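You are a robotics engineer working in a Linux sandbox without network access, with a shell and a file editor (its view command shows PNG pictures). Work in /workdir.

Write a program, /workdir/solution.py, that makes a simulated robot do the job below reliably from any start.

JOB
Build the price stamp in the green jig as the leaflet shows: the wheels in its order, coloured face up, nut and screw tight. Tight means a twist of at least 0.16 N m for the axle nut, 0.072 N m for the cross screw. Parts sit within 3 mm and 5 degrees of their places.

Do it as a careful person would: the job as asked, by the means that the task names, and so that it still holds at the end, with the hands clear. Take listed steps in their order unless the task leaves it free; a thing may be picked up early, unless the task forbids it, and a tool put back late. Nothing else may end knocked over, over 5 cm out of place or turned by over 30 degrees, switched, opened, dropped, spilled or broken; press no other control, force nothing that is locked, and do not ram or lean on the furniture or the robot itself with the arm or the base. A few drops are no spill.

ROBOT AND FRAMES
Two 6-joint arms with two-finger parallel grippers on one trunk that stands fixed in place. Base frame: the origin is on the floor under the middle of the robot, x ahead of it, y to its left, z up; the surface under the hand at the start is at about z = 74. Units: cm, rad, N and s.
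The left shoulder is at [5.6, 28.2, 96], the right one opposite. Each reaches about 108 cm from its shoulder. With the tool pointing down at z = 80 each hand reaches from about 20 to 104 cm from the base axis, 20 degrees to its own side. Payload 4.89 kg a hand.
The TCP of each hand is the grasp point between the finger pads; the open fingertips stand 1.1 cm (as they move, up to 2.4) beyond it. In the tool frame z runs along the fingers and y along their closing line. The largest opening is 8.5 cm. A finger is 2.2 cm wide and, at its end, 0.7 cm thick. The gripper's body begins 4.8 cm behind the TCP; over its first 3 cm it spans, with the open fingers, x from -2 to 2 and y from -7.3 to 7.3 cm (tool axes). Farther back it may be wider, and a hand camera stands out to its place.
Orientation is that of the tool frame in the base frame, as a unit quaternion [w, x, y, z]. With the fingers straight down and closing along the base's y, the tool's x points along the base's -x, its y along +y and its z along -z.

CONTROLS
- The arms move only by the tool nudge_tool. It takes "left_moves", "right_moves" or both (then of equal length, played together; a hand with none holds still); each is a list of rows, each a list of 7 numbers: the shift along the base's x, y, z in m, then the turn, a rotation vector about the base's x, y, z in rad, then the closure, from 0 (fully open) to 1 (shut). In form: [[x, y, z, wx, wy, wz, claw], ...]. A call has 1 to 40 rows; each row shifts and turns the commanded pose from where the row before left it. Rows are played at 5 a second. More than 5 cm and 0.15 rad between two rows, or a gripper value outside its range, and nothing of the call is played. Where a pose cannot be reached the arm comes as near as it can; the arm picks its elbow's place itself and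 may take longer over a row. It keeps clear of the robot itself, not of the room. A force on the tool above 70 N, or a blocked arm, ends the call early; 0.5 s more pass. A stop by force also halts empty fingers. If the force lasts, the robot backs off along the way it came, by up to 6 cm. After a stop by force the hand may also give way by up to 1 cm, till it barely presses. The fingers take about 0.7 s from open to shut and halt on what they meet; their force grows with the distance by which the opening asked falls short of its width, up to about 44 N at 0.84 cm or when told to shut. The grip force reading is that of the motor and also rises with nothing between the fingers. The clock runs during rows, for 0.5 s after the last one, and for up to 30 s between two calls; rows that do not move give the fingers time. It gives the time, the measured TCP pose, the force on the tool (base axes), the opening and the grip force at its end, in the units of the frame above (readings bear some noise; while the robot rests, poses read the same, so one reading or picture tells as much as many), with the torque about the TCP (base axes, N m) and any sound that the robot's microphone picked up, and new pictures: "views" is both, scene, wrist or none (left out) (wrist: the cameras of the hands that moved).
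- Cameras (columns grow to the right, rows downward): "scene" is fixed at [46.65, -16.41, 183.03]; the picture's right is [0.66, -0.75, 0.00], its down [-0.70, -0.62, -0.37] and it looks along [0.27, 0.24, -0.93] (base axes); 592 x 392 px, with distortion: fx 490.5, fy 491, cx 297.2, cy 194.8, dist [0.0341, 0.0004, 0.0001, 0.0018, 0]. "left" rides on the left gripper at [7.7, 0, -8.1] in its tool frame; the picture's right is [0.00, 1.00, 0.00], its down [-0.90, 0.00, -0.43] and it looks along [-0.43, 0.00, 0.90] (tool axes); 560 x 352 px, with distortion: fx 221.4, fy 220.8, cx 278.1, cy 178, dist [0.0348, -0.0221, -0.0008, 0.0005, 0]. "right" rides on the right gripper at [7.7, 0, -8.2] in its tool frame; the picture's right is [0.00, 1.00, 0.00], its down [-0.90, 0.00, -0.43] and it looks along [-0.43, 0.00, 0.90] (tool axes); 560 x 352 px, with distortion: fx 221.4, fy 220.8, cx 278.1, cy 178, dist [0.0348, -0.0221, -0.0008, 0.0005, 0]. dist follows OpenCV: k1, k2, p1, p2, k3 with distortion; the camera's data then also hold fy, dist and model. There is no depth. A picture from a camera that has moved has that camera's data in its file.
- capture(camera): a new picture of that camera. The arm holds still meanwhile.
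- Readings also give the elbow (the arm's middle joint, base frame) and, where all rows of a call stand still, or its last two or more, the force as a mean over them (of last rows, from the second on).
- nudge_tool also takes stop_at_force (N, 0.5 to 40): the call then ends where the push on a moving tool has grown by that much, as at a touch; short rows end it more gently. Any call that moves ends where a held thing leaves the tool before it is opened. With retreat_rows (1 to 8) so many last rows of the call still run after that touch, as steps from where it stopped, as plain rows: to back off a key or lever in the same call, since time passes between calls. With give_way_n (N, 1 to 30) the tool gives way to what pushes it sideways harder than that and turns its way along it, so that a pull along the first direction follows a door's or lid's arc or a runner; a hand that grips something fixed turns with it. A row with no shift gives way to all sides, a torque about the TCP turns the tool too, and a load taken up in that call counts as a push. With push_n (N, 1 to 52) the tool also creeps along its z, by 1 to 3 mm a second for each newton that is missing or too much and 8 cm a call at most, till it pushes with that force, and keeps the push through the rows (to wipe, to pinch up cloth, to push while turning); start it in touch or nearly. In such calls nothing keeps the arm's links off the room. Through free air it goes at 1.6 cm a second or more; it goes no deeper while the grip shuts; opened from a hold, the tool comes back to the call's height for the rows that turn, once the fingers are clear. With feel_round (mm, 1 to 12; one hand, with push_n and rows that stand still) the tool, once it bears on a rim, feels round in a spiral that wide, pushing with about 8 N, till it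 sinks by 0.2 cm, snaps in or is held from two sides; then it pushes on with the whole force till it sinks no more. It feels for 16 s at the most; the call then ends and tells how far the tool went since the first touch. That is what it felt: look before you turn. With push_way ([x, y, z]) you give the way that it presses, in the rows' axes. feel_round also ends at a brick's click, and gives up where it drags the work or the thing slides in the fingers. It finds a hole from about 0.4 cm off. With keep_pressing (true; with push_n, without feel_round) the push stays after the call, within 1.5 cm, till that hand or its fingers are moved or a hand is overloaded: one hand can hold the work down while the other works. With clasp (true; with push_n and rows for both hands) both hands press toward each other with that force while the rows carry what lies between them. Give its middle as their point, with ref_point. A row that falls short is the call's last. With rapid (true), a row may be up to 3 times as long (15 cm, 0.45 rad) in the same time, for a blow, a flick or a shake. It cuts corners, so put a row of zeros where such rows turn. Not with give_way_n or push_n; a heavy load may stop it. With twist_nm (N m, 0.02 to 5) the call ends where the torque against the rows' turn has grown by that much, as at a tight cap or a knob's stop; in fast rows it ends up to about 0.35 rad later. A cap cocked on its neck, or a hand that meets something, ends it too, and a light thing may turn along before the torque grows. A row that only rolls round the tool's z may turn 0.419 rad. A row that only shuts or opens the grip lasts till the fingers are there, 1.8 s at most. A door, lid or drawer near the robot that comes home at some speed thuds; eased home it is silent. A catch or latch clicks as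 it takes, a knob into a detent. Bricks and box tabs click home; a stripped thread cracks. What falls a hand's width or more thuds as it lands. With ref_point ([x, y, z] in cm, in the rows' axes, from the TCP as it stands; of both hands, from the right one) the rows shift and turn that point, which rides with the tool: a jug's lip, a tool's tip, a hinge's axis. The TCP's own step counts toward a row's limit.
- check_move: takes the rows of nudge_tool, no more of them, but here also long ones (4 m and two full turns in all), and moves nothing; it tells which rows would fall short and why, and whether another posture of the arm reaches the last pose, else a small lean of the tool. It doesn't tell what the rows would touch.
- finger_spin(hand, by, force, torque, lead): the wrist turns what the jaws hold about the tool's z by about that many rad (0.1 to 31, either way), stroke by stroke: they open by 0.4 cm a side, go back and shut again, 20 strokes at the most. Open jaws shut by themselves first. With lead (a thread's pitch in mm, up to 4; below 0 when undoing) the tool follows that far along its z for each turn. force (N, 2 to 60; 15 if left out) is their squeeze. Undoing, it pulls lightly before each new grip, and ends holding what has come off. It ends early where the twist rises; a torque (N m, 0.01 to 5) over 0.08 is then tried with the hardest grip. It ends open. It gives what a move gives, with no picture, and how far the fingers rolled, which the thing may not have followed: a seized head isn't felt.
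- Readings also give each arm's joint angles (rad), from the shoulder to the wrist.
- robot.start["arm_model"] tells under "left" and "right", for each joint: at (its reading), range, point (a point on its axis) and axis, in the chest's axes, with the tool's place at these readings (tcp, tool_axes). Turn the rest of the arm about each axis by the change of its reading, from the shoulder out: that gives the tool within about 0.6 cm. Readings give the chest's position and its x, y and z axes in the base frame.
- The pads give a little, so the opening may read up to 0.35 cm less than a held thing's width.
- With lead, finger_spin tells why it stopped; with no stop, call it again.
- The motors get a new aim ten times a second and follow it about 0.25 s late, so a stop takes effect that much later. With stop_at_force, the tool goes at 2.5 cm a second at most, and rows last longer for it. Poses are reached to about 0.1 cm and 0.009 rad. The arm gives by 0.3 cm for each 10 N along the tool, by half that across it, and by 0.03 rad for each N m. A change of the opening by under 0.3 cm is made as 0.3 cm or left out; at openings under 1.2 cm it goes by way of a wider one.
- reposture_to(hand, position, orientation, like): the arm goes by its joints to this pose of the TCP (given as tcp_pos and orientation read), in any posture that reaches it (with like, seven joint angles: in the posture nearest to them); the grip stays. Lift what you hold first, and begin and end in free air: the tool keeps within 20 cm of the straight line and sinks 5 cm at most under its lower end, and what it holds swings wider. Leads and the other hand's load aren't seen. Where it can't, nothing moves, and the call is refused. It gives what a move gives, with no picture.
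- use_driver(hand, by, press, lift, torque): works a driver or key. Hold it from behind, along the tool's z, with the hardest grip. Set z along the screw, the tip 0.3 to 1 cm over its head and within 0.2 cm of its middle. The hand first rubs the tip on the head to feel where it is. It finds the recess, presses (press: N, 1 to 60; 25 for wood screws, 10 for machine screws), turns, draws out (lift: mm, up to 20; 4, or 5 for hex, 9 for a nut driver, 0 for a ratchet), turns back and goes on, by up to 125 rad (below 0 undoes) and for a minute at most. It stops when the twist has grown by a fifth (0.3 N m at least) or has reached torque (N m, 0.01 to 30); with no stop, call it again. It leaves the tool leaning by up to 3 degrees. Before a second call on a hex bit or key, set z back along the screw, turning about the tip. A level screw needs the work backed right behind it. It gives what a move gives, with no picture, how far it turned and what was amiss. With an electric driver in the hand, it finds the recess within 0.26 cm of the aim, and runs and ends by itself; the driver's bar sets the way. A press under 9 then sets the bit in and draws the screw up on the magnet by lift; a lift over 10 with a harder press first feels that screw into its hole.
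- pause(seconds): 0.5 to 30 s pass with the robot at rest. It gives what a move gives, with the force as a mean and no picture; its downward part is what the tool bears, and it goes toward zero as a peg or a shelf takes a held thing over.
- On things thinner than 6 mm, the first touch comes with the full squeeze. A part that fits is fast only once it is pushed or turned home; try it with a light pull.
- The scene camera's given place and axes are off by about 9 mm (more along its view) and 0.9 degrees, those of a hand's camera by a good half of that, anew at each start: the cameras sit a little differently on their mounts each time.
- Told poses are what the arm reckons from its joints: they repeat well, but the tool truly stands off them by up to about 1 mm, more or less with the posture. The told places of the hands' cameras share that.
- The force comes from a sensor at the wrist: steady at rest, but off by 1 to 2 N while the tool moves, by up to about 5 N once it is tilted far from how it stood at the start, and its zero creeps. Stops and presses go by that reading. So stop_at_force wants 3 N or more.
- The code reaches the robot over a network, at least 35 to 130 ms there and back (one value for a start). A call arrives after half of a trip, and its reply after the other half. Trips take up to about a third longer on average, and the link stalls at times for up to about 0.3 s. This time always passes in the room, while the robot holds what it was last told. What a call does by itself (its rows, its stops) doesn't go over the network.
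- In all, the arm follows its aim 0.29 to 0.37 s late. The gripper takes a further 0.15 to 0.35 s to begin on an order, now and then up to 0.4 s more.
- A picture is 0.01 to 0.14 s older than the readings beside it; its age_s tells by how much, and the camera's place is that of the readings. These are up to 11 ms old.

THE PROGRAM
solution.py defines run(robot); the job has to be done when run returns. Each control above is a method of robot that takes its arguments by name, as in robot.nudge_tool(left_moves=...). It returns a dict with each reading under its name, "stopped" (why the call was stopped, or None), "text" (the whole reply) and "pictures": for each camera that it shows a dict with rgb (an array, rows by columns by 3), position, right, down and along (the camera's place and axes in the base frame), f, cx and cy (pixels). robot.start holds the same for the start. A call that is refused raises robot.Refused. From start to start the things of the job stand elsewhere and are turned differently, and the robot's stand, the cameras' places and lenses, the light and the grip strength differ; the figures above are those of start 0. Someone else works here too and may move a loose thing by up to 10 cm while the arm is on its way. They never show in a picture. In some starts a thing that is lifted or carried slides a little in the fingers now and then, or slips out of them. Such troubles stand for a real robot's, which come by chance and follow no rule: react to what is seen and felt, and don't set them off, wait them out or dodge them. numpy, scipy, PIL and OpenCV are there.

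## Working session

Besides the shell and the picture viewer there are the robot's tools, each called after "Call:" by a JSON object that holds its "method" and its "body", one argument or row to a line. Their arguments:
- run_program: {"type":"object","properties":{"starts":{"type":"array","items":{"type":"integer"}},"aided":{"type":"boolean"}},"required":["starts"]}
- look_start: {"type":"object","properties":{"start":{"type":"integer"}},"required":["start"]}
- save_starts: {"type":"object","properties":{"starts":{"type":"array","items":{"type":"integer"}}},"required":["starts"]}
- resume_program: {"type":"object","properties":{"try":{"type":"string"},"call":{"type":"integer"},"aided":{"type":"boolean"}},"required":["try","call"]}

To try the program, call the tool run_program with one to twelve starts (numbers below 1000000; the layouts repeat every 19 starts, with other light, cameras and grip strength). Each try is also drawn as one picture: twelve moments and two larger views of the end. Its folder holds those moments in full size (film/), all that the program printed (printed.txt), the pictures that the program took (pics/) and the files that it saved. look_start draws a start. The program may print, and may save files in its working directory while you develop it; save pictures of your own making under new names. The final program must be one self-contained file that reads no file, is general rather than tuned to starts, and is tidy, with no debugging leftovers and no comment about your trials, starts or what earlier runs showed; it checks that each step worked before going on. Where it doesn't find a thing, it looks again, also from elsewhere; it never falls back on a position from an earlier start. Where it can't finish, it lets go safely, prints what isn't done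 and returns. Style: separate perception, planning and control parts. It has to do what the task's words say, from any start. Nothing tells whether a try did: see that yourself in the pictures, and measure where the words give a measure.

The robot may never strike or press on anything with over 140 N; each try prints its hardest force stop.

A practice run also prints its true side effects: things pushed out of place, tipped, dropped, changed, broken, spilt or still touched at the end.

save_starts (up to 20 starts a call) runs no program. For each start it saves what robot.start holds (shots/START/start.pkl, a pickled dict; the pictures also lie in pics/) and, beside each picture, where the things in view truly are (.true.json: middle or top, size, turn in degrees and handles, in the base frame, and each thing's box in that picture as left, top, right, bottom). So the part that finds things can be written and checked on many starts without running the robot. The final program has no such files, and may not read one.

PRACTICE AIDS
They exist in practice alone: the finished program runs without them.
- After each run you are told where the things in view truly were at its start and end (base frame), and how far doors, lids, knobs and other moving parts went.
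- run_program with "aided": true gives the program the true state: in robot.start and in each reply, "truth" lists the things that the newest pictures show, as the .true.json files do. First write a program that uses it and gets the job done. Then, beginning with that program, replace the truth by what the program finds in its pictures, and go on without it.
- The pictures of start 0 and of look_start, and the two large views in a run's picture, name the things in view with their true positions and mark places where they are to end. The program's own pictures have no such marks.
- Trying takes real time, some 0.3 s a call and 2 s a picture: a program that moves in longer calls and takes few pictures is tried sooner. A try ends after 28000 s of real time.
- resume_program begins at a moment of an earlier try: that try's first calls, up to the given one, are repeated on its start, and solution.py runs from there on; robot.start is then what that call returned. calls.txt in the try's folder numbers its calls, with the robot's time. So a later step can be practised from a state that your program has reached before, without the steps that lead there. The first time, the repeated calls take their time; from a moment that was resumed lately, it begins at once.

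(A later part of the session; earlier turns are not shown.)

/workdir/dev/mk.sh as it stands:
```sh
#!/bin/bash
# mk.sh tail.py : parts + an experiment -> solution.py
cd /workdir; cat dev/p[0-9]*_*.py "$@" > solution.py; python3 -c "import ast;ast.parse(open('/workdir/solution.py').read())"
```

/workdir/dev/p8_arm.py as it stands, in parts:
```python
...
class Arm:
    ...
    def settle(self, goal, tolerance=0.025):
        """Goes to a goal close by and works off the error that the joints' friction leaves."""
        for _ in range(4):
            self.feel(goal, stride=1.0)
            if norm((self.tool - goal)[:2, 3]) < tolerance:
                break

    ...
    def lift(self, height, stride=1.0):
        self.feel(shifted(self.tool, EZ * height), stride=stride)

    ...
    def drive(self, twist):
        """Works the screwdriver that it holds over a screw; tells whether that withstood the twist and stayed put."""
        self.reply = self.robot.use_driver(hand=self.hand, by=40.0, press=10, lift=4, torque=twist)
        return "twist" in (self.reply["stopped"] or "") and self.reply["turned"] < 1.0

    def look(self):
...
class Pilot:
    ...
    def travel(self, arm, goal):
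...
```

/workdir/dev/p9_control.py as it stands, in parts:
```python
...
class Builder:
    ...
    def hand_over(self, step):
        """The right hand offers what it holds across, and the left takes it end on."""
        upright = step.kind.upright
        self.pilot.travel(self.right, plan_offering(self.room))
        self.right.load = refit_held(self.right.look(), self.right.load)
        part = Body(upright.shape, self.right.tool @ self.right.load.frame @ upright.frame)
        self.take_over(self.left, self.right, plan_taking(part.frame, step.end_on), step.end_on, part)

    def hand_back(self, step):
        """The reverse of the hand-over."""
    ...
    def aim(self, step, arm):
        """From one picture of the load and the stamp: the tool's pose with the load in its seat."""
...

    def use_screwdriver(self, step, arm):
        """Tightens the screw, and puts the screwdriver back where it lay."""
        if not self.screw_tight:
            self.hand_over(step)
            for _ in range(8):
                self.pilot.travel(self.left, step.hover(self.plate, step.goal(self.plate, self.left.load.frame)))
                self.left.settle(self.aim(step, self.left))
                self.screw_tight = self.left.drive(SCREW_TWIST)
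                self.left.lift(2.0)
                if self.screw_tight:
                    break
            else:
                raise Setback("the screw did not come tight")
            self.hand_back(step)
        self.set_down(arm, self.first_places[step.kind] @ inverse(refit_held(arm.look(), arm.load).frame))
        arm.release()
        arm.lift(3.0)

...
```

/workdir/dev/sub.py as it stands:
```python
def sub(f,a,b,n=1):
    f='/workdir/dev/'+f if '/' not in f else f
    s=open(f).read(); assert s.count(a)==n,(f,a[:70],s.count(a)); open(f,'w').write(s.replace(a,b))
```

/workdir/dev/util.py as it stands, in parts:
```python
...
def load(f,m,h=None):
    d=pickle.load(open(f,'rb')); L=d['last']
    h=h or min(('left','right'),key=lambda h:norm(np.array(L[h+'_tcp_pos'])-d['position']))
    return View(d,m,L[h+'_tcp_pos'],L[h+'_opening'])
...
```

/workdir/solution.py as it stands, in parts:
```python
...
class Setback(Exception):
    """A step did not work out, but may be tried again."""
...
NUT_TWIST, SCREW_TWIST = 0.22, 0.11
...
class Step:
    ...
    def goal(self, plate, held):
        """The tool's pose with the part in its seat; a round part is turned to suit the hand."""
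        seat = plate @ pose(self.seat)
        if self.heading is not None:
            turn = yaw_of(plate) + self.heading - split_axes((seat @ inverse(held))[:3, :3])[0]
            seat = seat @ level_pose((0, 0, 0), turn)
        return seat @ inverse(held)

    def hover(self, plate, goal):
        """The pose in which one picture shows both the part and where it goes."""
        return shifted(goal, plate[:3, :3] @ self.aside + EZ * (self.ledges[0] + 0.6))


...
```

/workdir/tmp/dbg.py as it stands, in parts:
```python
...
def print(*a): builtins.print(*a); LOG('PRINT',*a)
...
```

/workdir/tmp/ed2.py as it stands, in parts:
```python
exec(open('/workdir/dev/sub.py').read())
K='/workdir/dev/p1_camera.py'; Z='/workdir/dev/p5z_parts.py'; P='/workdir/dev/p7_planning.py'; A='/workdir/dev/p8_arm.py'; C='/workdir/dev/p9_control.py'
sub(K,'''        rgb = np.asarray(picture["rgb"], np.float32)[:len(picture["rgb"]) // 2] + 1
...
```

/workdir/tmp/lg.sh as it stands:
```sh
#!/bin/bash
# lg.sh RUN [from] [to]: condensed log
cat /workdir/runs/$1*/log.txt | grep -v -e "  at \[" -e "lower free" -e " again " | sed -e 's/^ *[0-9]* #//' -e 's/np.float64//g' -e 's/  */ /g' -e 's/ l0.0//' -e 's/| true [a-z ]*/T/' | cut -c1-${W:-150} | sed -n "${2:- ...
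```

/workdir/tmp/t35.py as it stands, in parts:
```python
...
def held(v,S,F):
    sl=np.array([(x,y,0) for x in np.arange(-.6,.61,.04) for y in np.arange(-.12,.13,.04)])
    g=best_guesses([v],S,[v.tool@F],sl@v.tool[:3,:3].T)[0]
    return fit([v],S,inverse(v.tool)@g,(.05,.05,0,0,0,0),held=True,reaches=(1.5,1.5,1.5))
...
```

```bash
cd /workdir; cat > tmp/t87.py <<'E'
import re,glob,collections,sys,os
import numpy as np
seen=collections.defaultdict(list); chk=collections.defaultdict(list); held=collections.defaultdict(list); lee=collections.defaultdict(list); lead=collections.defaultdict(list); low=collections.defaultdict(list)
for d in sorted(sum((glob.glob('/workdir/runs/%s*'%a) for a in sys.argv[1:]),[])):
    step='';n=0
    tag=d.split('start')[1]
    for l in open(d+'/log.txt'):
        m=re.search(r'STEP ([a-z ]+)',l)
        if m: step=m.group(1).strip().replace(' aside','').split()[-1] if 'plate' not in l else m.group(1).split()[0]
        m=re.search(r' seen ([a-z ]+) \d.* s([\d.]+) ',l)
        if m: seen[step].append((float(m.group(2)),tag))
        m=re.search(r' check .* s([\d.]+) ',l)
        if m: chk[step].append((float(m.group(1)),tag))
        m=re.search(r' held .* s([\d.]+)',l)
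        if m: held[step].append((float(m.group(1)),tag))
        m=re.search(r'leeway ([-\d.]+)',l)
        if m: lee[step].append((float(m.group(1)),tag))
        m=re.search(r' (again) .* s([\d.]+)',l)
        if m: lead[step].append((float(m.group(2)),tag))
        if ' goal ' in l: n=0
        if ' lower ' in l: n+=1; low[step].append((-n,tag))
for name,D in (('seen',seen),('check',chk),('held',held),('leeway',lee),('again',lead),('lowers',low)):
    print(name)
    for k,v in D.items(): print('  %-12s n=%d med %.2f'%(k,len(v),np.median([x for x,_ in v])),' '.join('%.2f@%s'%x for x in sorted(v)[:6]))
E
python tmp/t87.py 041 043
```

```text
seen
               n=50 med 0.86 0.54@90 0.54@90 0.73@70 0.74@78 0.76@85 0.77@90
  axle         n=26 med 0.88 0.76@85 0.77@82 0.79@70 0.81@75 0.81@90 0.81@92
  block        n=26 med 0.84 0.73@78 0.76@70 0.77@79 0.77@82 0.78@77 0.79@78
  wheel        n=163 med 0.88 0.00@70 0.00@70 0.00@72 0.00@72 0.00@73 0.00@73
  spacer       n=96 med 0.86 0.70@70 0.74@79 0.76@87 0.77@85 0.78@75 0.79@76
  cover        n=27 med 0.82 0.77@83 0.79@71 0.79@78 0.79@82 0.79@87 0.79@93
  nut          n=30 med 0.94 0.81@90 0.83@82 0.85@88 0.87@81 0.88@85 0.89@70
  screw        n=56 med 0.70 0.47@76 0.51@72 0.57@79 0.59@78 0.59@85 0.60@70
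  screwdriver  n=36 med 0.77 0.58@81 0.58@81 0.60@81 0.64@81 0.66@81 0.66@81
check
  axle         n=25 med 0.81 0.66@70 0.70@90 0.70@93 0.71@79 0.72@92 0.73@75
  block        n=24 med 0.83 0.73@90 0.76@70 0.76@78 0.76@93 0.77@79 0.77@82
  wheel        n=120 med 0.89 0.62@80 0.65@80 0.69@80 0.69@90 0.72@72 0.72@82
  spacer       n=96 med 0.99 0.86@80 0.89@72 0.89@82 0.89@82 0.89@82 0.90@72
  cover        n=26 med 0.78 0.55@71 0.56@71 0.69@93 0.72@74 0.72@75 0.72@82
  nut          n=24 med 0.88 0.67@90 0.74@91 0.81@74 0.82@70 0.82@93 0.83@82
  screwdriver  n=43 med 0.82 0.66@80 0.66@93 0.70@70 0.70@90 0.72@82 0.72@92
held
  axle         n=26 med 0.76 0.60@78 0.61@93 0.65@70 0.66@82 0.67@79 0.67@92
  block        n=26 med 0.83 0.66@73 0.72@90 0.73@77 0.74@79 0.74@82 0.75@85
  wheel        n=121 med 0.76 0.58@79 0.59@80 0.59@80 0.61@80 0.62@83 0.64@72
  spacer       n=97 med 0.75 0.63@73 0.64@83 0.65@78 0.66@92 0.68@73 0.68@74
  cover        n=25 med 0.87 0.56@90 0.72@87 0.75@71 0.77@82 0.79@92 0.82@73
  nut          n=25 med 0.88 0.67@83 0.76@92 0.80@77 0.81@90 0.83@93 0.84@71
  screw        n=46 med 0.66 0.37@70 0.43@91 0.47@91 0.48@85 0.48@87 0.51@78
  screwdriver  n=117 med 0.78 0.57@92 0.59@83 0.62@87 0.62@89 0.62@91 0.63@79
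leeway
  axle         n=27 med 3.74 2.15@79 2.15@81 2.25@88 2.65@83 2.79@74 2.80@93
  block        n=26 med 1.73 0.50@71 0.58@90 0.63@75 0.72@82 0.76@88 1.03@79
  wheel        n=152 med 1.00 0.00@79 0.15@85 0.21@76 0.24@85 0.30@80 0.39@82
  spacer       n=96 med 0.94 0.28@76 0.47@78 0.51@76 0.59@91 0.60@92 0.64@72
  cover        n=27 med 0.49 -0.36@84 -0.18@71 -0.18@90 0.10@74 0.10@93 0.42@85
  nut          n=30 med 1.10 0.22@90 0.30@81 0.31@71 0.40@83 0.53@73 0.54@79
  screw        n=49 med 1.06 -0.34@87 -0.34@87 -0.34@87 -0.33@87 -0.20@92 0.10@73
  screwdriver  n=36 med 1.15 0.49@81 0.62@71 0.65@87 0.92@80 1.00@88 1.00@93
again
  axle         n=27 med 0.82 0.55@70 0.68@92 0.71@78 0.76@93 0.78@77 0.78@79
  block        n=26 med 0.81 0.56@70 0.64@93 0.70@90 0.73@78 0.73@92 0.75@80
  wheel        n=152 med 0.90 0.00@72 0.02@77 0.06@70 0.10@92 0.20@81 0.23@73
  spacer       n=96 med 0.86 0.77@72 0.79@70 0.79@80 0.79@83 0.80@80 0.80@80
  cover        n=27 med 0.87 0.71@83 0.76@87 0.77@78 0.78@91 0.79@71 0.79@75
  nut          n=30 med 0.87 0.69@93 0.76@82 0.77@83 0.78@74 0.79@75 0.79@81
  screw        n=49 med 0.61 0.25@70 0.35@70 0.38@72 0.38@92 0.45@82 0.46@85
  screwdriver  n=36 med 0.68 0.49@81 0.55@81 0.60@81 0.61@93 0.62@81 0.62@81
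lowers
  axle         n=28 med -1.00 -3.00@78 -3.00@82 -3.00@88 -2.00@71 -2.00@88 -1.00@70
  block        n=54 med -1.00 -2.00@78 -2.00@82 -1.00@70 -1.00@70 -1.00@71 -1.00@71
  wheel        n=497 med -2.00 -12.00@82 -11.00@79 -11.00@82 -10.00@73 -10.00@75 -10.00@80
  spacer       n=390 med -2.00 -10.00@79 -9.00@73 -9.00@79 -8.00@70 -8.00@73 -8.00@76
  cover        n=54 med -2.00 -13.00@82 -11.00@86 -9.00@72 -8.00@72 -8.00@84 -7.00@83
  nut          n=64 med -2.00 -9.00@81 -8.00@81 -7.00@81 -6.00@81 -5.00@81 -5.00@83
  screw        n=118 med -3.00 -16.00@83 -15.00@83 -14.00@83 -13.00@83 -12.00@83 -11.00@83
  screwdriver  n=80 med -2.00 -17.00@83 -16.00@81 -15.00@81 -14.00@81 -13.00@81 -12.00@81
```

```bash
cd /workdir; W=150 tmp/lg.sh 043_start87 | sed -n '/STEP cross/,/STEP screwdriver/p'; grep -h "driver \[" runs/043_start8[57]/log.txt | grep turned | cut -c1-200; W=150 tmp/lg.sh 043_start83 | sed -n '/STEP cross/,/STEP screwdriver/p'; W=170 tmp/lg.sh 043_start90 | head -14
```

```text
597 STEP cross screw 
624 survey (93, (0, 0)) [599, 601, 603, 605, 607, 609, 614, 616, 618, 620, 622, 624]
624 leads cross screw Screw 12 [([70.0, -24.0], 0.74), ([67.0, -12.0], 0.09), ([55.0, -18.0], 0.07), ([71.0, -41.0], 0.07)] 10s
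630 seen cross screw 1 [ 69.85 -23.86 74.5 ] y79.0 z [ 0. -0. 1.] s0.68 [627, 630] T[69.9, -23.9, 74.8] y-48.0 l80
630 grasp right [ 69.68 -24.72 76.91] h-101 t0 w 0.4 direct leeway -0.34 934 0.6s
640 lower touch [ 69.76 -24.71 77.32] over last 0.41 op 1.52
649 seen cross screw 1 [ 69.85 -23.82 74.5 ] y78.0 z [ 0. -0. 1.] s0.67 [646, 649] T[69.9, -23.9, 74.8] y-48.0 l80
649 grasp right [ 69.66 -24.68 76.91] h-102 t0 w 0.4 direct leeway -0.33 938 0.7s
659 lower touch [ 69.71 -24.62 77.34] over last 0.43 op 1.48
668 seen cross screw 1 [ 69.85 -23.9 74.5 ] y75.0 z [ 0. -0. 1.] s0.75 [665, 668] T[69.9, -23.9, 74.8] y-48.0 l80
668 grasp right [ 70.03 -23.23 76.92] h75 t0 w 0.87 STAGE leeway -0.34 948 0.6s
675 lower touch [ 70.03 -23.24 77.43] over last 0.51 op 1.82
684 seen cross screw 1 [ 69.85 -23.9 74.5 ] y75.0 z [ 0. -0. 1.] s0.72 [681, 684] T[69.9, -23.9, 74.8] y-48.0 l80
684 grasp right [ 69.41 -23.78 76.91] h-15 t0 w 1.81 STAGE leeway -0.34 936 0.6s
694 lower touch [ 69.46 -23.77 76.87] over last -0.04 op 2.93
695 shut right 1.82 gf 26.2
696 lay at [54.42 12.28 76.42] h30 t1 0.5s
699 lower touch [54.46 12.27 76.44] over last 0.02 op 1.82
708 seen cross screw 1 [54.82 12.49 74. ] y124.0 z [0. 0. 1.] s0.76 [705, 708] T[54.9, 12.4, 74.3] y-3.0 l80
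708 grasp right [55.31 11.76 76.41] h-56 t0 w 0.4 direct leeway 4.91 0 0.0s
719 lower touch [55.32 11.79 76.43] over last 0.02 op 1.56
720 shut right 0.42 gf 21.4
723 held 723 [0.03 0. 0. ] [0. 0. 0.] s0.48
732 shut left 0.91 gf 25.9
740 held 740 [-0.01 0.06 -0. ] [-0. 0. 0.] s0.59
740 stamp [-0.15 0.02 0. ] s0.93
740 goal [69.81 14.16 84.84] h1 t1 seat [69.77 14.23 81.13] y91.3
743 lower touch [69.81 14.22 84.89] over last 0.05 op 0.87
749 spin 10.001 5 [69.8, 14.29, 84.43] [0.9, 1.2, 0.4] [-0.13, 0.15, 0.01] op 1.48
750 spin 10.001 8 [69.7, 14.34, 84.41] [-0.1, 1.2, 0.4] [-0.13, 0.02, 0.0] op 1.48
752 STEP screwdriver 
  1899 #802    driver [74.84, -0.66, 91.08] [-1.2, -0.4, 4.2] [0.13, -0.02, 0.04] op 3.12 turned: 0.0 / stopped: the bit has found no recess
  1964 #810    driver [74.75, -0.7, 90.55] [-0.1, -0.6, -1.0] [0.07, -0.04, 0.02] op 3.12 turned: 14.556 / stopped: the twist has grown
  1985 #818    driver [74.85, -0.75, 90.54] [-0.1, -0.3, -0.7] [0.07, -0.05, 0.04] op 3.12 turned: 0.035 / stopped: the twist has grown
  1872 #793    driver [69.42, 14.17, 91.33] [1.1, 1.4, -0.9] [-0.16, 0.18, -0.02] op 3.12 turned: 0.524
  1935 #801    driver [69.7, 14.21, 91.33] [0.6, 1.1, -0.7] [-0.13, 0.12, 0.0] op 3.12 turned: 8.412
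  1975 #809    driver [69.64, 14.19, 90.73] [0.6, 0.3, 1.3] [-0.04, 0.03, -0.01] op 3.12 turned: 4.922 / stopped: the twist has grown
  1997 #817    driver [69.68, 14.19, 90.71] [0.5, 1.9, 0.3] [-0.2, 0.09, 0.01] op 3.12 turned: 0.035 / stopped: the twist has grown
577 STEP cross screw 
602 survey (93, (0, 0)) [579, 581, 583, 585, 587, 589, 592, 594, 596, 598, 600, 602]
602 leads cross screw Screw 12 [([62.0, -45.0], 0.83), ([61.0, -29.0], 0.2), ([62.0, -32.0], 0.13), ([94.0, 58.0], 0.12)] 13s
609 seen cross screw 1 [ 61.79 -45.01 74. ] y8.0 z [0. 0. 1.] s0.74 [606, 609] T[61.9, -45.0, 74.3] y129.0 l80
609 grasp right [ 60.92 -45.13 76.41] h-172 t0 w 0.4 direct leeway 9.00 0 0.0s
616 lower touch [ 60.94 -45.1 76.47] over last 0.06 op 1.44
617 shut right 0.4 gf 20.1
620 held 620 [ 0.11 -0. 0. ] [-0. 0. -0.] s0.62
626 shut left 0.88 gf 23.9
634 held 634 [-0.06 -0. 0. ] [ 0. -0. -0.] s0.64
634 stamp [ 0.04 -0.09 0. ] s0.94
634 goal [74.81 -0.77 84.84] h1 t0 seat [74.85 -0.78 81.14] y90.4
639 lower touch [74.84 -0.84 85.75] over last 0.91 op 0.88
645 lower touch [75.03 -0.88 85.82] over last 0.98 op 0.88
651 lower touch [74.67 -0.82 85.45] over last 0.61 op 0.88
657 lower touch [74.69 -0.8 85.44] over last 0.60 op 0.88
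663 lower touch [74.63 -0.85 85.43] over last 0.59 op 0.88
669 lower touch [74.74 -0.76 85.42] over last 0.58 op 0.88
675 lower touch [74.59 -0.9 85.43] over last 0.59 op 0.88
681 lower touch [74.69 -0.71 85.44] over last 0.60 op 0.88
687 lower touch [74.68 -0.91 85.42] over last 0.58 op 0.88
693 lower touch [74.77 -0.73 85.42] over last 0.58 op 0.88
699 lower touch [74.62 -0.89 85.44] over last 0.60 op 0.88
703 lower touch [74.69 -0.71 85.43] over last 0.59 op 0.88
706 lower touch [74.7 -0.92 85.41] over last 0.57 op 0.88
709 lower touch [74.59 -0.78 85.43] over last 0.59 op 0.88
715 lower touch [74.73 -0.84 85.43] over last 0.59 op 0.88
718 lower touch [74.8 -0.81 84.92] over last 0.08 op 0.88
724 spin 10.001 7 [74.77, -0.78, 84.41] [-0.3, 1.3, 0.1] [-0.16, -0.05, 0.01] op 1.48
725 spin 9.634 8 [74.81, -0.82, 84.41] [0.6, 0.8, 1.0] [-0.1, 0.11, -0.01] op 1.48
727 STEP screwdriver 
43 jig [79.8 3.51 74. ] y-90.1 0.84 easel [92.97 -7.87 74.1 ] y-90.4 l0.4 walls [(57.4), (114.1)]
45 order ['red', 'blue', 'blue', 'yellow', 'yellow']
70 survey () [47, 49, 51, 53, 55, 57, 60, 62, 64, 66, 68, 70]
70 leads axle plate Plate 12 [([62.0, -22.0], 0.85), ([70.0, -30.0], 0.76), ([86.0, -64.0], 0.42), ([70.0, -29.0], 0.4)] 13s
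74 seen axle plate 1 [ 62.76 -20.16 75.26] y-100.6 z [ 0. -0. 1.] s0.54 [72, 74] T[62.3, -22.4, 75.5] y-101.0 l0
74 leads axle plate Plate 1 [([62.0, -22.0], 0.61), ([62.0, -23.0], 0.43), ([70.0, -8.0], 0.41), ([57.0, -30.0], 0.41)] 1s
78 seen axle plate 1 [ 62.78 -20.16 75.27] y-100.5 z [-0. -0. 1.] s0.54 [76, 78] T[62.3, -22.4, 75.5] y-101.0 l0
82 seen axle plate 1 [ 68.97 -31.67 74.5 ] y66.0 z [-0. 0. 1.] s0.81 [80, 82] T[69.9, -29.6, 78.7] y66.0 l0
82 leads handle block HandleBlock 12 [([71.0, -7.0], 0.8), ([73.0, -7.0], 0.42), ([59.0, -31.0], 0.21), ([59.0, -28.0], 0.14)] 9s
86 seen handle block 1 [72.98 -3.59 74.53] y-125.6 l17.9 z [-0.18 -0.25 0.95] s0.77 [84, 86] T[70.7, -6.8, 76.5] y-126.0 l18
86 STEP axle plate 
90 seen axle plate 1 [ 68.96 -31.66 74.5 ] y65.8 z [-0. 0. 1.] s0.81 [88, 90] T[69.9, -29.6, 78.7] y66.0 l0
90 grasp right [ 68.96 -31.66 82.72] h141 t0 w 0.8 direct leeway 3.43 358 0.4s
100 shut right 0.79 gf 40.8
```

```bash
cd /workdir; cat > tmp/ed3.py <<'E'
exec(open('/workdir/dev/sub.py').read())
A='/workdir/dev/p8_arm.py'; C='/workdir/dev/p9_control.py'
sub(A,'''        """Works the screwdriver that it holds over a screw; tells whether that withstood the twist and stayed put."""
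''','''        """Works the screwdriver that it holds over a screw. Gives the turn after which the twist was reached."""
''')
sub(A,'''        return "twist" in (self.reply["stopped"] or "") and self.reply["turned"] < 1.0
''','''        return self.reply["turned"] if "twist" in (self.reply["stopped"] or "") else math.inf
''')
sub(C,'''    def use_screwdriver(self, step, arm):
        """Tightens the screw, and puts the screwdriver back where it lay."""
        if not self.screw_tight:
            self.hand_over(step)
            for _ in range(8):
                self.pilot.travel(self.left, step.hover(self.plate, step.goal(self.plate, self.left.load.frame)))
                self.left.settle(self.aim(step, self.left))
                self.screw_tight = self.left.drive(SCREW_TWIST)
                self.left.lift(2.0)
                if self.screw_tight:
                    break
            else:
                raise Setback("the screw did not come tight")
            self.hand_back(step)
''','''    def tighten(self, step, arm):
        """Drives the screw till it has come up to its twist, and then withstands that a second time."""
        turn = math.inf
        for _ in range(9):
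            self.pilot.travel(arm, step.hover(self.plate, step.goal(self.plate, arm.load.frame)))
            arm.settle(self.aim(step, arm))
            before, turn = turn, arm.drive(SCREW_TWIST)
            self.screw_tight = before < math.inf and turn < 1.0
            arm.lift(2.0)
            if self.screw_tight:
                return
        raise Setback("the screw did not come tight")

    def use_screwdriver(self, step, arm):
        """Tightens the screw, and puts the screwdriver back where it lay."""
        if not self.screw_tight:
            self.hand_over(step)
            self.tighten(step, self.left)
            self.hand_back(step)
''')
E
python tmp/ed3.py; dev/mk.sh tmp/dbg.py; python -m py_compile solution.py; awk 'length>120' dev/p*.py | head
```

```text
(no output)
```

Call:
{"method": "run_program", "body": {
  "starts": [94,95,96,97,98,99,100,101,102,103,104,105],
  "aided": true
}}

```text
start 94: the program ran to its end; ended at 1834 s after 734 calls; force stops 0; side effects: none; picture: runs/045_start94/film.png
truly, at the start (base frame, cm): axle plate middle [89.8, -29.0, 78.2], turned 129.0 degrees; handle block middle [80.8, -3.5, 76.9], turned 134.0 degrees; cover plate middle [67.3, -16.0, 75.5], turned -90.0 degrees; type wheel middle [54.4, 8.9, 74.4], turned 38.0 degrees; spacer middle [78.3, 42.4, 75.5], turned -96.0 degrees; type wheel middle [97.6, 38.4, 74.4], turned -126.0 degrees; spacer middle [77.7, 36.6, 75.5], turned -96.0 degrees; type wheel middle [83.6, 13.8, 74.4], turned 97.0 degrees; spacer middle [77.1, 30.9, 75.5], turned -96.0 degrees; type wheel middle [66.2, -2.1, 74.4], turned -153.0 degrees; spacer middle [76.4, 25.1, 75.5], turned -96.0 degrees; type wheel middle [64.3, 15.3, 74.4], turned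 65.0 degrees; axle nut middle [55.9, 2.0, 74.7], turned -158.0 degrees; cross screw middle [84.9, -41.0, 74.4], turned 90.0 degrees; stubby screwdriver middle [67.3, -27.5, 76.1], turned -90.0 degrees; frame tray middle [73.8, -22.5, 75.1], turned -90.0 degrees
truly, at the end (base frame, cm): axle plate middle [74.8, 6.2, 79.2], turned -90.0 degrees; handle block middle [74.9, 1.1, 78.5], turned -90.0 degrees; cover plate middle [74.8, 6.3, 81.8], turned -88.0 degrees; type wheel middle [74.8, 8.5, 75.8], turned 36.0 degrees; type wheel middle [74.8, 8.5, 78.4], turned 80.0 degrees; type wheel middle [74.8, 8.5, 77.1], turned 50.0 degrees; type wheel middle [74.8, 8.5, 81.0], turned 135.0 degrees; type wheel middle [74.8, 8.5, 79.7], turned 36.0 degrees; axle nut middle [74.8, 8.5, 82.7], turned 91.0 degrees; cross screw middle [74.9, 4.2, 81.5], turned -119.0 degrees; stubby screwdriver middle [67.5, -27.4, 76.1], turned -91.0 degrees; type wheel tray middle [69.8, 34.6, 74.8], turned -96.0 degrees; letter s block middle [67.0, -52.9, 75.7], turned -94.0 degrees; frame tray middle [73.8, -22.5, 75.1], turned -90.0 degrees; letter y block middle [67.0, -58.3, 75.7], turned -90.0 degrees
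The stamp is built.

start 95: the program ran to its end; ended at 1823 s after 768 calls; force stops 0; side effects: none; picture: runs/045_start95/film.png
truly, at the start (base frame, cm): axle plate middle [66.3, 1.4, 78.2], turned 71.0 degrees; handle block middle [78.2, -40.8, 76.5], turned 143.0 degrees; cover plate middle [72.3, -16.0, 75.5], turned -90.0 degrees; type wheel middle [54.4, 20.3, 74.4], turned -22.0 degrees; spacer middle [86.4, 39.2, 75.5], turned -90.0 degrees; type wheel middle [86.4, 13.9, 74.4], turned -33.0 degrees; spacer middle [86.4, 33.4, 75.5], turned -90.0 degrees; type wheel middle [64.8, 10.4, 74.4], turned -62.0 degrees; spacer middle [86.4, 27.6, 75.5], turned -90.0 degrees; type wheel middle [75.6, 25.6, 74.9], turned 166.0 degrees; spacer middle [86.4, 21.8, 75.5], turned -90.0 degrees; type wheel middle [77.1, 38.5, 74.9], turned -127.0 degrees; axle nut middle [98.8, -22.4, 74.7], turned 62.0 degrees; cross screw middle [78.6, -8.4, 74.3], turned -65.0 degrees; stubby screwdriver middle [72.3, -27.5, 76.1], turned -90.0 degrees; frame tray middle [78.8, -22.5, 75.1], turned -90.0 degrees
truly, at the end (base frame, cm): axle plate middle [79.8, 6.2, 79.2], turned -90.0 degrees; handle block middle [79.8, 1.0, 78.5], turned -90.0 degrees; cover plate middle [79.8, 6.2, 81.8], turned -92.0 degrees; type wheel middle [79.8, 8.5, 75.8], turned -125.0 degrees; type wheel middle [79.8, 8.5, 78.4], turned 160.0 degrees; type wheel middle [79.8, 8.5, 77.1], turned -147.0 degrees; type wheel middle [79.8, 8.5, 81.0], turned 51.0 degrees; type wheel middle [79.8, 8.5, 79.7], turned 141.0 degrees; axle nut middle [79.8, 8.5, 82.7], turned 22.0 degrees; stubby screwdriver middle [72.4, -27.5, 76.1], turned -92.0 degrees; letter s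 block middle [72.0, -52.9, 75.7], turned -94.0 degrees
The stamp is built.

start 96: the program ran to its end; ended at 1946 s after 823 calls; force stops 0; side effects: none; picture: runs/045_start96/film.png
truly, at the start (base frame, cm): axle plate middle [74.8, -13.3, 78.7], turned -76.0 degrees; handle block middle [54.1, 2.8, 76.5], turned -123.0 degrees; cover plate middle [69.3, -8.6, 75.5], turned -91.0 degrees; type wheel middle [84.0, 12.5, 74.4], turned 117.0 degrees; spacer middle [81.4, 44.2, 75.5], turned -90.0 degrees; type wheel middle [100.1, 37.2, 74.4], turned 114.0 degrees; spacer middle [81.4, 38.4, 75.5], turned -90.0 degrees; type wheel middle [64.8, 12.6, 74.4], turned -137.0 degrees; spacer middle [81.4, 32.6, 75.5], turned -90.0 degrees; type wheel middle [66.5, 34.4, 74.9], turned -14.0 degrees; spacer middle [81.4, 26.8, 75.5], turned -90.0 degrees; type wheel middle [80.2, 56.9, 74.4], turned -114.0 degrees; axle nut middle [80.3, -33.6, 74.7], turned -59.0 degrees; cross screw middle [59.2, -32.3, 74.3], turned 126.0 degrees; stubby screwdriver middle [69.1, -20.1, 76.1], turned -91.0 degrees; type wheel tray middle [73.8, 35.5, 74.8], turned -90.0 degrees
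truly, at the end (base frame, cm): axle plate middle [74.8, 11.2, 79.2], turned -91.0 degrees; handle block middle [74.7, 6.1, 78.5], turned -90.0 degrees; cover plate middle [74.7, 11.2, 81.8], turned -92.0 degrees; type wheel middle [74.8, 13.5, 75.8], turned 106.0 degrees; type wheel middle [74.8, 13.5, 78.4], turned -27.0 degrees; type wheel middle [74.8, 13.5, 77.1], turned 170.0 degrees; type wheel middle [74.8, 13.5, 79.7], turned -142.0 degrees; type wheel middle [74.8, 13.5, 81.0], turned 51.0 degrees; axle nut middle [74.8, 13.5, 82.7], turned -106.0 degrees; cross screw middle [74.8, 9.2, 81.5], turned -120.0 degrees; letter s block middle [67.0, -47.9, 75.7], turned -94.0 degrees; stubby screwdriver middle [69.3, -20.2, 76.1], turned -92.0 degrees; letter y block middle [67.0, -53.3, 75.7], turned -90.0 degrees; type wheel tray middle [73.8, 35.5, 74.8], turned -90.0 degrees; letter t block middle [73.8, -47.9, 75.7], turned -86.0 degrees; letter h block middle [67.0, -58.7, 75.7], turned -86.0 degrees
The stamp is built.

start 97: the program ran to its end; ended at 2012 s after 851 calls; force stops 0; side effects: none; picture: runs/045_start97/film.png
truly, at the start (base frame, cm): axle plate middle [65.0, -15.8, 78.7], turned -78.0 degrees; handle block middle [75.6, 14.8, 76.9], turned -148.0 degrees; cover plate middle [58.8, -16.8, 75.5], turned -78.0 degrees; type wheel middle [62.5, 33.2, 74.9], turned 91.0 degrees; spacer middle [76.4, 44.2, 75.5], turned -90.0 degrees; type wheel middle [44.2, 24.1, 74.4], turned 119.0 degrees; spacer middle [76.4, 38.4, 75.5], turned -90.0 degrees; type wheel middle [51.8, 14.4, 74.4], turned -161.0 degrees; spacer middle [76.4, 32.6, 75.5], turned -90.0 degrees; type wheel middle [60.3, 16.1, 74.4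], turned -137.0 degrees; spacer middle [76.4, 26.8, 75.5], turned -90.0 degrees; type wheel middle [81.8, 56.7, 74.4], turned -13.0 degrees; axle nut middle [60.9, 1.8, 74.7], turned 110.0 degrees; cross screw middle [93.0, -16.5, 74.4], turned -12.0 degrees; type wheel tray middle [68.8, 35.5, 74.8], turned -90.0 degrees; frame tray middle [66.5, -21.8, 75.1], turned -78.0 degrees
truly, at the end (base frame, cm): axle plate middle [69.8, 11.2, 79.2], turned -90.0 degrees; handle block middle [69.8, 6.1, 78.5], turned -90.0 degrees; cover plate middle [69.8, 11.2, 81.8], turned -90.0 degrees; type wheel middle [69.8, 13.5, 75.8], turned 12.0 degrees; type wheel middle [69.8, 13.5, 77.1], turned 47.0 degrees; type wheel middle [69.8, 13.5, 78.4], turned 45.0 degrees; type wheel middle [69.8, 13.5, 79.7], turned 170.0 degrees; type wheel middle [69.8, 13.5, 81.0], turned -170.0 degrees; axle nut middle [69.8, 13.5, 82.7], turned 135.0 degrees; cross screw middle [69.9, 9.2, 81.5], turned 163.0 degrees; stubby screwdriver middle [61.2, -28.0, 76.1], turned -79.0 degrees; letter s block middle [62.0, -47.9, 75.7], turned -94.0 degrees; frame tray middle [66.5, -21.8, 75.1], turned -78.0 degrees; type wheel tray middle [68.8, 35.5, 74.8], turned -90.0 degrees; letter y block middle [62.0, -53.3, 75.7], turned -90.0 degrees; letter t block middle [68.8, -47.9, 75.7], turned -86.0 degrees
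cross screw: it slipped out of the fingers; trying again
cross screw: it lies where no hand can take it; trying again
cross screw: it lies where no hand can take it; trying again
cross screw: it lies where no hand can take it; trying again
cross screw: it lies where no hand can take it; trying again
cross screw: it lies where no hand can take it; trying again
cross screw: it lies where no hand can take it; trying again
cross screw: it lies where no hand can take it; trying again
cross screw: it lies where no hand can take it; trying again
cross screw: it lies where no hand can take it; trying again
cross screw: it lies where no hand can take it; trying again
cross screw: it lies where no hand can take it; trying again
The stamp is built.

start 98: the program ran to its end; ended at 1935 s after 831 calls; force stops 0; side effects: none; picture: runs/045_start98/film.png
truly, at the start (base frame, cm): axle plate middle [54.9, -10.2, 78.2], turned -164.0 degrees; handle block middle [73.6, -28.8, 77.0], turned -119.0 degrees; cover plate middle [63.5, -16.6, 75.5], turned -92.0 degrees; type wheel middle [86.1, 39.3, 74.4], turned -48.0 degrees; spacer middle [73.6, 44.0, 75.5], turned -89.0 degrees; type wheel middle [74.7, 20.1, 74.4], turned -73.0 degrees; spacer middle [73.7, 38.2, 75.5], turned -89.0 degrees; type wheel middle [51.7, -1.1, 74.4], turned 88.0 degrees; spacer middle [73.8, 32.4, 75.5], turned -89.0 degrees; type wheel middle [59.8, 1.4, 74.4], turned -148.0 degrees; spacer middle [73.9, 26.6, 75.5], turned -89.0 degrees; type wheel middle [52.4, 9.5, 74.4], turned -82.0 degrees; axle nut middle [65.9, -41.8, 74.7], turned -29.0 degrees; cross screw middle [67.1, -27.8, 74.8], turned -111.0 degrees; type wheel tray middle [66.2, 35.2, 74.8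], turned -89.0 degrees; stubby screwdriver middle [63.0, -28.1, 76.1], turned -92.0 degrees
truly, at the end (base frame, cm): axle plate middle [69.8, 6.2, 79.2], turned -90.0 degrees; handle block middle [69.9, 1.1, 78.5], turned -90.0 degrees; cover plate middle [69.8, 6.2, 81.8], turned -89.0 degrees; type wheel middle [69.8, 8.4, 75.8], turned -73.0 degrees; type wheel middle [69.8, 8.5, 77.1], turned -87.0 degrees; type wheel middle [69.8, 8.4, 78.4], turned 56.0 degrees; type wheel middle [69.9, 8.5, 81.0], turned -157.0 degrees; type wheel middle [69.8, 8.5, 79.7], turned -125.0 degrees; axle nut middle [69.8, 8.5, 82.7], turned -66.0 degrees; cross screw middle [69.9, 4.2, 81.5], turned -95.0 degrees; stubby screwdriver middle [63.0, -28.6, 76.1], turned -92.0 degrees; type wheel tray middle [66.2, 35.2, 74.8], turned -89.0 degrees; letter s block middle [62.0, -52.9, 75.7], turned -94.0 degrees; frame tray middle [69.7, -23.4, 75.1], turned -92.0 degrees; letter y block middle [62.0, -58.3, 75.7], turned -90.0 degrees; letter t block middle [68.8, -52.9, 75.7], turned -86.0 degrees
screwdriver: it has shifted in the fingers; trying again
screwdriver: it slipped out of the fingers; trying again
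The stamp is built.

start 99: the program ran to its end; ended at 2274 s after 981 calls; force stops 0; side effects: none; picture: runs/045_start99/film.png
truly, at the start (base frame, cm): axle plate middle [83.4, -7.4, 78.2], turned -171.0 degrees; handle block middle [88.6, -41.3, 76.5], turned -157.0 degrees; cover plate middle [67.3, -16.0, 75.5], turned -90.0 degrees; type wheel middle [56.4, 2.5, 74.4], turned -20.0 degrees; spacer middle [81.4, 39.2, 75.5], turned -90.0 degrees; type wheel middle [60.0, 31.8, 74.4], turned -67.0 degrees; spacer middle [81.4, 33.4, 75.5], turned -90.0 degrees; type wheel middle [95.8, 39.7, 74.4], turned 175.0 degrees; spacer middle [81.4, 27.6, 75.5], turned -90.0 degrees; type wheel middle [82.8, 49.1, 74.4], turned -124.0 degrees; spacer middle [81.4, 21.8, 75.5], turned -90.0 degrees; type wheel middle [54.8, 38.3, 74.4], turned -83.0 degrees; axle nut middle [58.1, -11.1, 74.7], turned -156.0 degrees; cross screw middle [90.6, -24.9, 74.4], turned -159.0 degrees; stubby screwdriver middle [67.3, -27.5, 76.1], turned -90.0 degrees; frame tray middle [73.8, -22.5, 75.1], turned -90.0 degrees
truly, at the end (base frame, cm): axle plate middle [74.8, 6.2, 79.2], turned -90.0 degrees; handle block middle [74.8, 1.1, 78.5], turned -90.0 degrees; cover plate middle [74.8, 6.2, 81.8], turned -88.0 degrees; type wheel middle [74.8, 8.5, 75.8], turned -168.0 degrees; type wheel middle [74.8, 8.5, 77.1], turned -154.0 degrees; type wheel middle [74.8, 8.5, 78.4], turned 99.0 degrees; type wheel middle [74.9, 8.6, 81.0], turned 90.0 degrees; type wheel middle [74.9, 8.6, 79.7], turned -123.0 degrees; axle nut middle [74.8, 8.5, 82.7], turned -162.0 degrees; cross screw middle [74.9, 4.2, 81.5], turned -126.0 degrees; stubby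 screwdriver middle [67.6, -27.5, 75.9], turned -84.0 degrees; type wheel tray middle [73.8, 30.5, 74.8], turned -90.0 degrees; frame tray middle [73.8, -22.5, 75.1], turned -90.0 degrees; letter y block middle [67.0, -58.3, 75.7], turned -90.0 degrees
yellow wheel: it slipped out of the fingers; trying again
screwdriver: it has shifted in the fingers; trying again
screwdriver: it slipped out of the fingers; trying again
screwdriver: it has shifted in the fingers; trying again
The stamp is built.

start 100: the program ran to its end; ended at 1888 s after 828 calls; force stops 0; side effects: none; picture: runs/045_start100/film.png
truly, at the start (base frame, cm): axle plate middle [78.4, -5.3, 78.2], turned -30.0 degrees; handle block middle [60.1, -1.1, 76.5], turned -71.0 degrees; cover plate middle [56.6, -18.8, 75.5], turned -90.0 degrees; type wheel middle [70.2, 26.5, 74.9], turned -92.0 degrees; spacer middle [77.4, 34.9, 75.5], turned -92.0 degrees; type wheel middle [71.4, 49.6, 74.4], turned -158.0 degrees; spacer middle [77.1, 29.1, 75.5], turned -92.0 degrees; type wheel middle [45.9, 17.1, 74.4], turned 89.0 degrees; spacer middle [76.9, 23.4, 75.5], turned -92.0 degrees; type wheel middle [66.0, 34.0, 74.9], turned 87.0 degrees; spacer middle [76.7, 17.6, 75.5], turned -92.0 degrees; type wheel middle [81.8, 45.8, 74.4], turned -119.0 degrees; axle nut middle [69.1, -36.9, 75.2], turned -88.0 degrees; cross screw middle [77.9, -30.0, 74.4], turned -50.0 degrees; type wheel tray middle [69.4, 26.5, 74.8], turned -92.0 degrees; stubby screwdriver middle [56.5, -30.3, 76.1], turned -90.0 degrees
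truly, at the end (base frame, cm): axle plate middle [69.8, 6.2, 79.2], turned -90.0 degrees; handle block middle [69.8, 1.0, 78.5], turned -90.0 degrees; cover plate middle [69.8, 6.1, 81.8], turned -92.0 degrees; type wheel middle [69.9, 8.4, 75.8], turned -163.0 degrees; type wheel middle [69.8, 8.5, 77.1], turned 60.0 degrees; type wheel middle [69.8, 8.5, 78.4], turned -18.0 degrees; type wheel middle [69.8, 8.5, 79.7], turned -3.0 degrees; type wheel middle [69.8, 8.5, 81.0], turned 102.0 degrees; axle nut middle [69.8, 8.5, 82.7], turned 3.0 degrees; cross screw middle [69.8, 4.2, 81.5], turned -116.0 degrees; stubby screwdriver middle [56.7, -30.4, 76.1], turned -92.0 degrees; frame tray middle [63.1, -25.3, 75.1], turned -90.0 degrees; letter s block middle [62.0, -52.9, 75.7], turned -94.0 degrees; type wheel tray middle [69.4, 26.5, 74.8], turned -92.0 degrees; letter y block middle [62.0, -58.3, 75.7], turned -90.0 degrees; letter t block middle [68.8, -52.9, 75.7], turned -86.0 degrees
The stamp is built.

start 101: the program ran to its end; ended at 1951 s after 811 calls; force stops 0; side effects: none; picture: runs/045_start101/film.png
truly, at the start (base frame, cm): axle plate middle [66.1, -22.8, 78.7], turned 76.0 degrees; handle block middle [60.0, -3.3, 76.9], turned -19.0 degrees; cover plate middle [58.6, -21.7, 75.5], turned -92.0 degrees; type wheel middle [72.5, 7.5, 74.4], turned -36.0 degrees; spacer middle [71.4, 34.2, 75.5], turned -90.0 degrees; type wheel middle [50.7, 4.5, 74.4], turned 115.0 degrees; spacer middle [71.4, 28.4, 75.5], turned -90.0 degrees; type wheel middle [91.2, 31.8, 74.4], turned 105.0 degrees; spacer middle [71.4, 22.6, 75.5], turned -90.0 degrees; type wheel middle [42.0, 8.8, 74.4], turned 120.0 degrees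; spacer middle [71.4, 16.8, 75.5], turned -90.0 degrees; type wheel middle [83.5, 40.7, 74.4], turned 40.0 degrees; axle nut middle [45.7, -6.8, 74.7], turned 61.0 degrees; cross screw middle [66.5, -47.1, 74.3], turned 167.0 degrees; stubby screwdriver middle [58.3, -33.2, 76.1], turned -92.0 degrees; frame tray middle [64.9, -28.4, 75.1], turned -92.0 degrees
truly, at the end (base frame, cm): axle plate middle [64.8, 1.2, 79.2], turned -90.0 degrees; handle block middle [64.8, -4.0, 78.5], turned -91.0 degrees; cover plate middle [64.9, 1.2, 81.8], turned -88.0 degrees; type wheel middle [64.8, 3.5, 75.8], turned -113.0 degrees; type wheel middle [64.8, 3.5, 77.1], turned 79.0 degrees; type wheel middle [64.8, 3.4, 78.4], turned 49.0 degrees; type wheel middle [64.8, 3.5, 79.7], turned 32.0 degrees; type wheel middle [64.8, 3.5, 81.0], turned -85.0 degrees; axle nut middle [64.8, 3.5, 82.7], turned 25.0 degrees; cross screw middle [64.9, -0.8, 81.5], turned -133.0 degrees; stubby screwdriver middle [58.3, -33.2, 76.1], turned -93.0 degrees; type wheel tray middle [63.8, 25.5, 74.8], turned -90.0 degrees; frame tray middle [64.9, -28.4, 75.1], turned -92.0 degrees; letter s block middle [57.0, -57.9, 75.7], turned -94.0 degrees; letter t block middle [63.8, -57.9, 75.7], turned -86.0 degrees; letter y block middle [57.0, -63.3, 75.7], turned -90.0 degrees
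The stamp is built.

start 102: the program ran to its end; ended at 1792 s after 790 calls; force stops 0; side effects: none; picture: runs/045_start102/film.png
truly, at the start (base frame, cm): axle plate middle [76.0, -16.6, 78.7], turned -14.0 degrees; handle block middle [57.0, -15.3, 76.9], turned -74.0 degrees; cover plate middle [62.8, -17.0, 75.5], turned -93.0 degrees; type wheel middle [72.4, 29.1, 74.9], turned 108.0 degrees; spacer middle [81.9, 36.7, 75.5], turned -85.0 degrees; type wheel middle [85.0, -0.1, 74.4], turned -97.0 degrees; spacer middle [82.4, 31.0, 75.5], turned -85.0 degrees; type wheel middle [76.5, 17.7, 74.9], turned 15.0 degrees; spacer middle [82.9, 25.2, 75.5], turned -85.0 degrees; type wheel middle [65.1, -2.2, 74.4], turned 105.0 degrees; spacer middle [83.5, 19.4, 75.5], turned -85.0 degrees; type wheel middle [65.1, 7.5, 74.4], turned -146.0 degrees; axle nut middle [75.8, -28.8, 75.2], turned -43.0 degrees; cross screw middle [61.9, -45.0, 74.3], turned 129.0 degrees; stubby screwdriver middle [62.1, -28.5, 76.1], turned -93.0 degrees; frame tray middle [68.9, -23.9, 75.1], turned -93.0 degrees
truly, at the end (base frame, cm): axle plate middle [74.8, 1.2, 79.2], turned -90.0 degrees; handle block middle [74.9, -3.9, 78.5], turned -90.0 degrees; cover plate middle [74.8, 1.2, 81.8], turned -89.0 degrees; type wheel middle [74.9, 3.5, 75.8], turned -43.0 degrees; type wheel middle [74.8, 3.5, 78.4], turned 171.0 degrees; type wheel middle [74.8, 3.5, 77.1], turned 16.0 degrees; type wheel middle [74.8, 3.5, 81.0], turned 58.0 degrees; type wheel middle [74.9, 3.5, 79.7], turned 140.0 degrees; axle nut middle [74.8, 3.5, 82.7], turned -77.0 degrees; cross screw middle [74.9, -0.8, 81.5], turned -118.0 degrees; stubby screwdriver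 middle [62.3, -28.5, 76.1], turned -96.0 degrees; frame tray middle [68.9, -23.9, 75.1], turned -93.0 degrees; type wheel tray middle [75.1, 27.4, 74.8], turned -85.0 degrees
handle block: it slipped out of the fingers; trying again
The stamp is built.

start 103: the program ran to its end; ended at 1797 s after 741 calls; force stops 0; side effects: none; picture: runs/045_start103/film.png
truly, at the start (base frame, cm): axle plate middle [74.5, -14.7, 78.2], turned -169.0 degrees; handle block middle [56.2, -25.8, 77.5], turned 22.0 degrees; cover plate middle [46.1, -24.0, 75.5], turned -80.0 degrees; type wheel middle [55.8, 0.8, 74.4], turned -51.0 degrees; spacer middle [61.2, 33.2, 75.5], turned -90.0 degrees; type wheel middle [68.7, 38.0, 74.4], turned 41.0 degrees; spacer middle [61.2, 27.4, 75.5], turned -90.0 degrees; type wheel middle [45.6, 4.1, 74.4], turned -48.0 degrees; spacer middle [61.1, 21.6, 75.5], turned -90.0 degrees; type wheel middle [45.7, 21.7, 74.9], turned 29.0 degrees; spacer middle [61.1, 15.8, 75.5], turned -90.0 degrees; type wheel middle [73.7, -1.7, 74.4], turned 87.0 degrees; axle nut middle [52.3, -5.6, 74.7], turned -129.0 degrees; cross screw middle [60.5, -20.3, 74.8], turned -85.0 degrees; type wheel tray middle [53.6, 24.5, 74.8], turned -90.0 degrees; frame tray middle [53.7, -29.3, 75.1], turned -80.0 degrees
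truly, at the end (base frame, cm): axle plate middle [64.8, 1.2, 79.2], turned -90.0 degrees; handle block middle [64.8, -4.0, 78.5], turned -91.0 degrees; cover plate middle [64.9, 1.2, 81.8], turned -88.0 degrees; type wheel middle [64.8, 3.4, 75.8], turned -162.0 degrees; type wheel middle [64.8, 3.4, 77.1], turned -53.0 degrees; type wheel middle [64.8, 3.5, 78.4], turned -89.0 degrees; type wheel middle [64.8, 3.5, 79.7], turned -40.0 degrees; type wheel middle [64.9, 3.5, 81.0], turned 72.0 degrees; axle nut middle [64.8, 3.5, 82.7], turned -116.0 degrees; cross screw middle [64.9, -0.8, 81.5], turned -82.0 degrees; stubby screwdriver middle [48.4, -35.4, 76.1], turned -82.0 degrees; frame tray middle [53.6, -29.3, 75.1], turned -80.0 degrees; type wheel tray middle [53.6, 24.5, 74.8], turned -90.0 degrees; letter s block middle [57.0, -57.9, 75.7], turned -94.0 degrees; letter t block middle [63.8, -57.9, 75.7], turned -86.0 degrees; letter y block middle [57.0, -63.3, 75.7], turned -90.0 degrees
cross screw: it slipped out of the fingers; trying again
The stamp is built.

start 104: the program ran to its end; ended at 2074 s after 921 calls; force stops 0; side effects: none; picture: runs/045_start104/film.png
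truly, at the start (base frame, cm): axle plate middle [83.9, -8.2, 78.2], turned 59.0 degrees; handle block middle [82.4, 4.0, 76.5], turned -121.0 degrees; cover plate middle [67.3, -21.0, 75.5], turned -90.0 degrees; type wheel middle [74.3, 20.4, 74.9], turned 97.0 degrees; spacer middle [81.4, 34.2, 75.5], turned -90.0 degrees; type wheel middle [52.4, 30.1, 74.4], turned -61.0 degrees; spacer middle [81.4, 28.4, 75.5], turned -90.0 degrees; type wheel middle [62.6, -9.4, 74.4], turned -109.0 degrees; spacer middle [81.4, 22.6, 75.5], turned -90.0 degrees; type wheel middle [58.0, 5.0, 74.4], turned -134.0 degrees; spacer middle [81.4, 16.8, 75.5], turned -90.0 degrees; type wheel middle [76.4, 45.8, 74.4], turned 40.0 degrees; axle nut middle [94.5, -41.3, 74.7], turned 101.0 degrees; cross screw middle [87.4, -15.3, 74.4], turned 75.0 degrees; stubby screwdriver middle [67.3, -32.5, 76.1], turned -90.0 degrees; frame tray middle [73.8, -27.5, 75.1], turned -90.0 degrees
truly, at the end (base frame, cm): axle plate middle [74.8, 1.2, 79.2], turned -90.0 degrees; handle block middle [74.8, -3.9, 78.5], turned -91.0 degrees; cover plate middle [74.8, 1.2, 81.8], turned -89.0 degrees; type wheel middle [74.9, 3.5, 75.8], turned -55.0 degrees; type wheel middle [74.8, 3.5, 77.1], turned -132.0 degrees; type wheel middle [74.9, 3.5, 78.4], turned 72.0 degrees; type wheel middle [74.8, 3.5, 79.7], turned -158.0 degrees; type wheel middle [74.8, 3.6, 81.0], turned -116.0 degrees; axle nut middle [74.8, 3.5, 82.7], turned 104.0 degrees; cross screw middle [74.8, -0.8, 81.5], turned -49.0 degrees; stubby screwdriver middle [67.4, -32.4, 76.1], turned -91.0 degrees; frame tray middle [73.8, -27.5, 75.1], turned -90.0 degrees; type wheel tray middle [73.8, 25.5, 74.8], turned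 -90.0 degrees; letter s block middle [67.0, -57.9, 75.7], turned -94.0 degrees
blue wheel: it has shifted in the fingers; trying again
spacer: it has shifted in the fingers; trying again
cross screw: it slipped out of the fingers; trying again
The stamp is built.

start 105: the program ran to its end; ended at 1934 s after 858 calls; force stops 0; side effects: none; picture: runs/045_start105/film.png
truly, at the start (base frame, cm): axle plate middle [47.9, 4.4, 78.2], turned -94.0 degrees; handle block middle [44.6, -15.6, 76.9], turned -11.0 degrees; cover plate middle [52.3, -15.6, 75.5], turned -80.0 degrees; type wheel middle [55.1, 13.8, 74.4], turned -114.0 degrees; spacer middle [65.1, 43.6, 75.5], turned -111.0 degrees; type wheel middle [45.5, 30.5, 74.9], turned 114.0 degrees; spacer middle [63.1, 38.1, 75.5], turned -111.0 degrees; type wheel middle [52.4, 47.7, 74.9], turned 151.0 degrees; spacer middle [61.0, 32.7, 75.5], turned -111.0 degrees; type wheel middle [56.5, 2.5, 74.4], turned 137.0 degrees; spacer middle [59.0, 27.3, 75.5], turned -111.0 degrees; type wheel middle [54.8, 37.3, 74.9], turned 84.0 degrees; axle nut middle [81.9, -25.2, 74.7], turned 148.0 degrees; cross screw middle [57.0, -19.3, 74.8], turned -168.0 degrees; frame tray middle [59.9, -20.9, 75.1], turned -80.0 degrees; stubby screwdriver middle [54.3, -26.9, 76.1], turned -80.0 degrees
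truly, at the end (base frame, cm): axle plate middle [64.8, 11.2, 79.2], turned -90.0 degrees; handle block middle [64.9, 6.0, 78.5], turned -89.0 degrees; cover plate middle [64.8, 11.2, 81.8], turned -90.0 degrees; type wheel middle [64.8, 13.4, 75.8], turned 161.0 degrees; type wheel middle [64.9, 13.5, 78.4], turned -44.0 degrees; type wheel middle [64.9, 13.5, 77.1], turned -30.0 degrees; type wheel middle [64.8, 13.5, 81.0], turned 79.0 degrees; type wheel middle [64.8, 13.5, 79.7], turned -62.0 degrees; axle nut middle [64.8, 13.5, 82.7], turned -142.0 degrees; cross screw middle [64.9, 9.2, 81.5], turned -127.0 degrees; stubby screwdriver middle [54.4, -26.9, 76.1], turned -82.0 degrees; type wheel tray middle [54.9, 38.1, 74.8], turned -111.0 degrees; letter s block middle [57.0, -47.9, 75.7], turned -94.0 degrees; frame tray middle [59.8, -20.9, 75.1], turned -80.0 degrees; letter y block middle [57.0, -53.3, 75.7], turned -90.0 degrees; letter t block middle [63.8, -47.9, 75.7], turned -86.0 degrees
handle block: it would not go in; trying again
red wheel: it is no longer where it was seen; trying again
The stamp is built.
```

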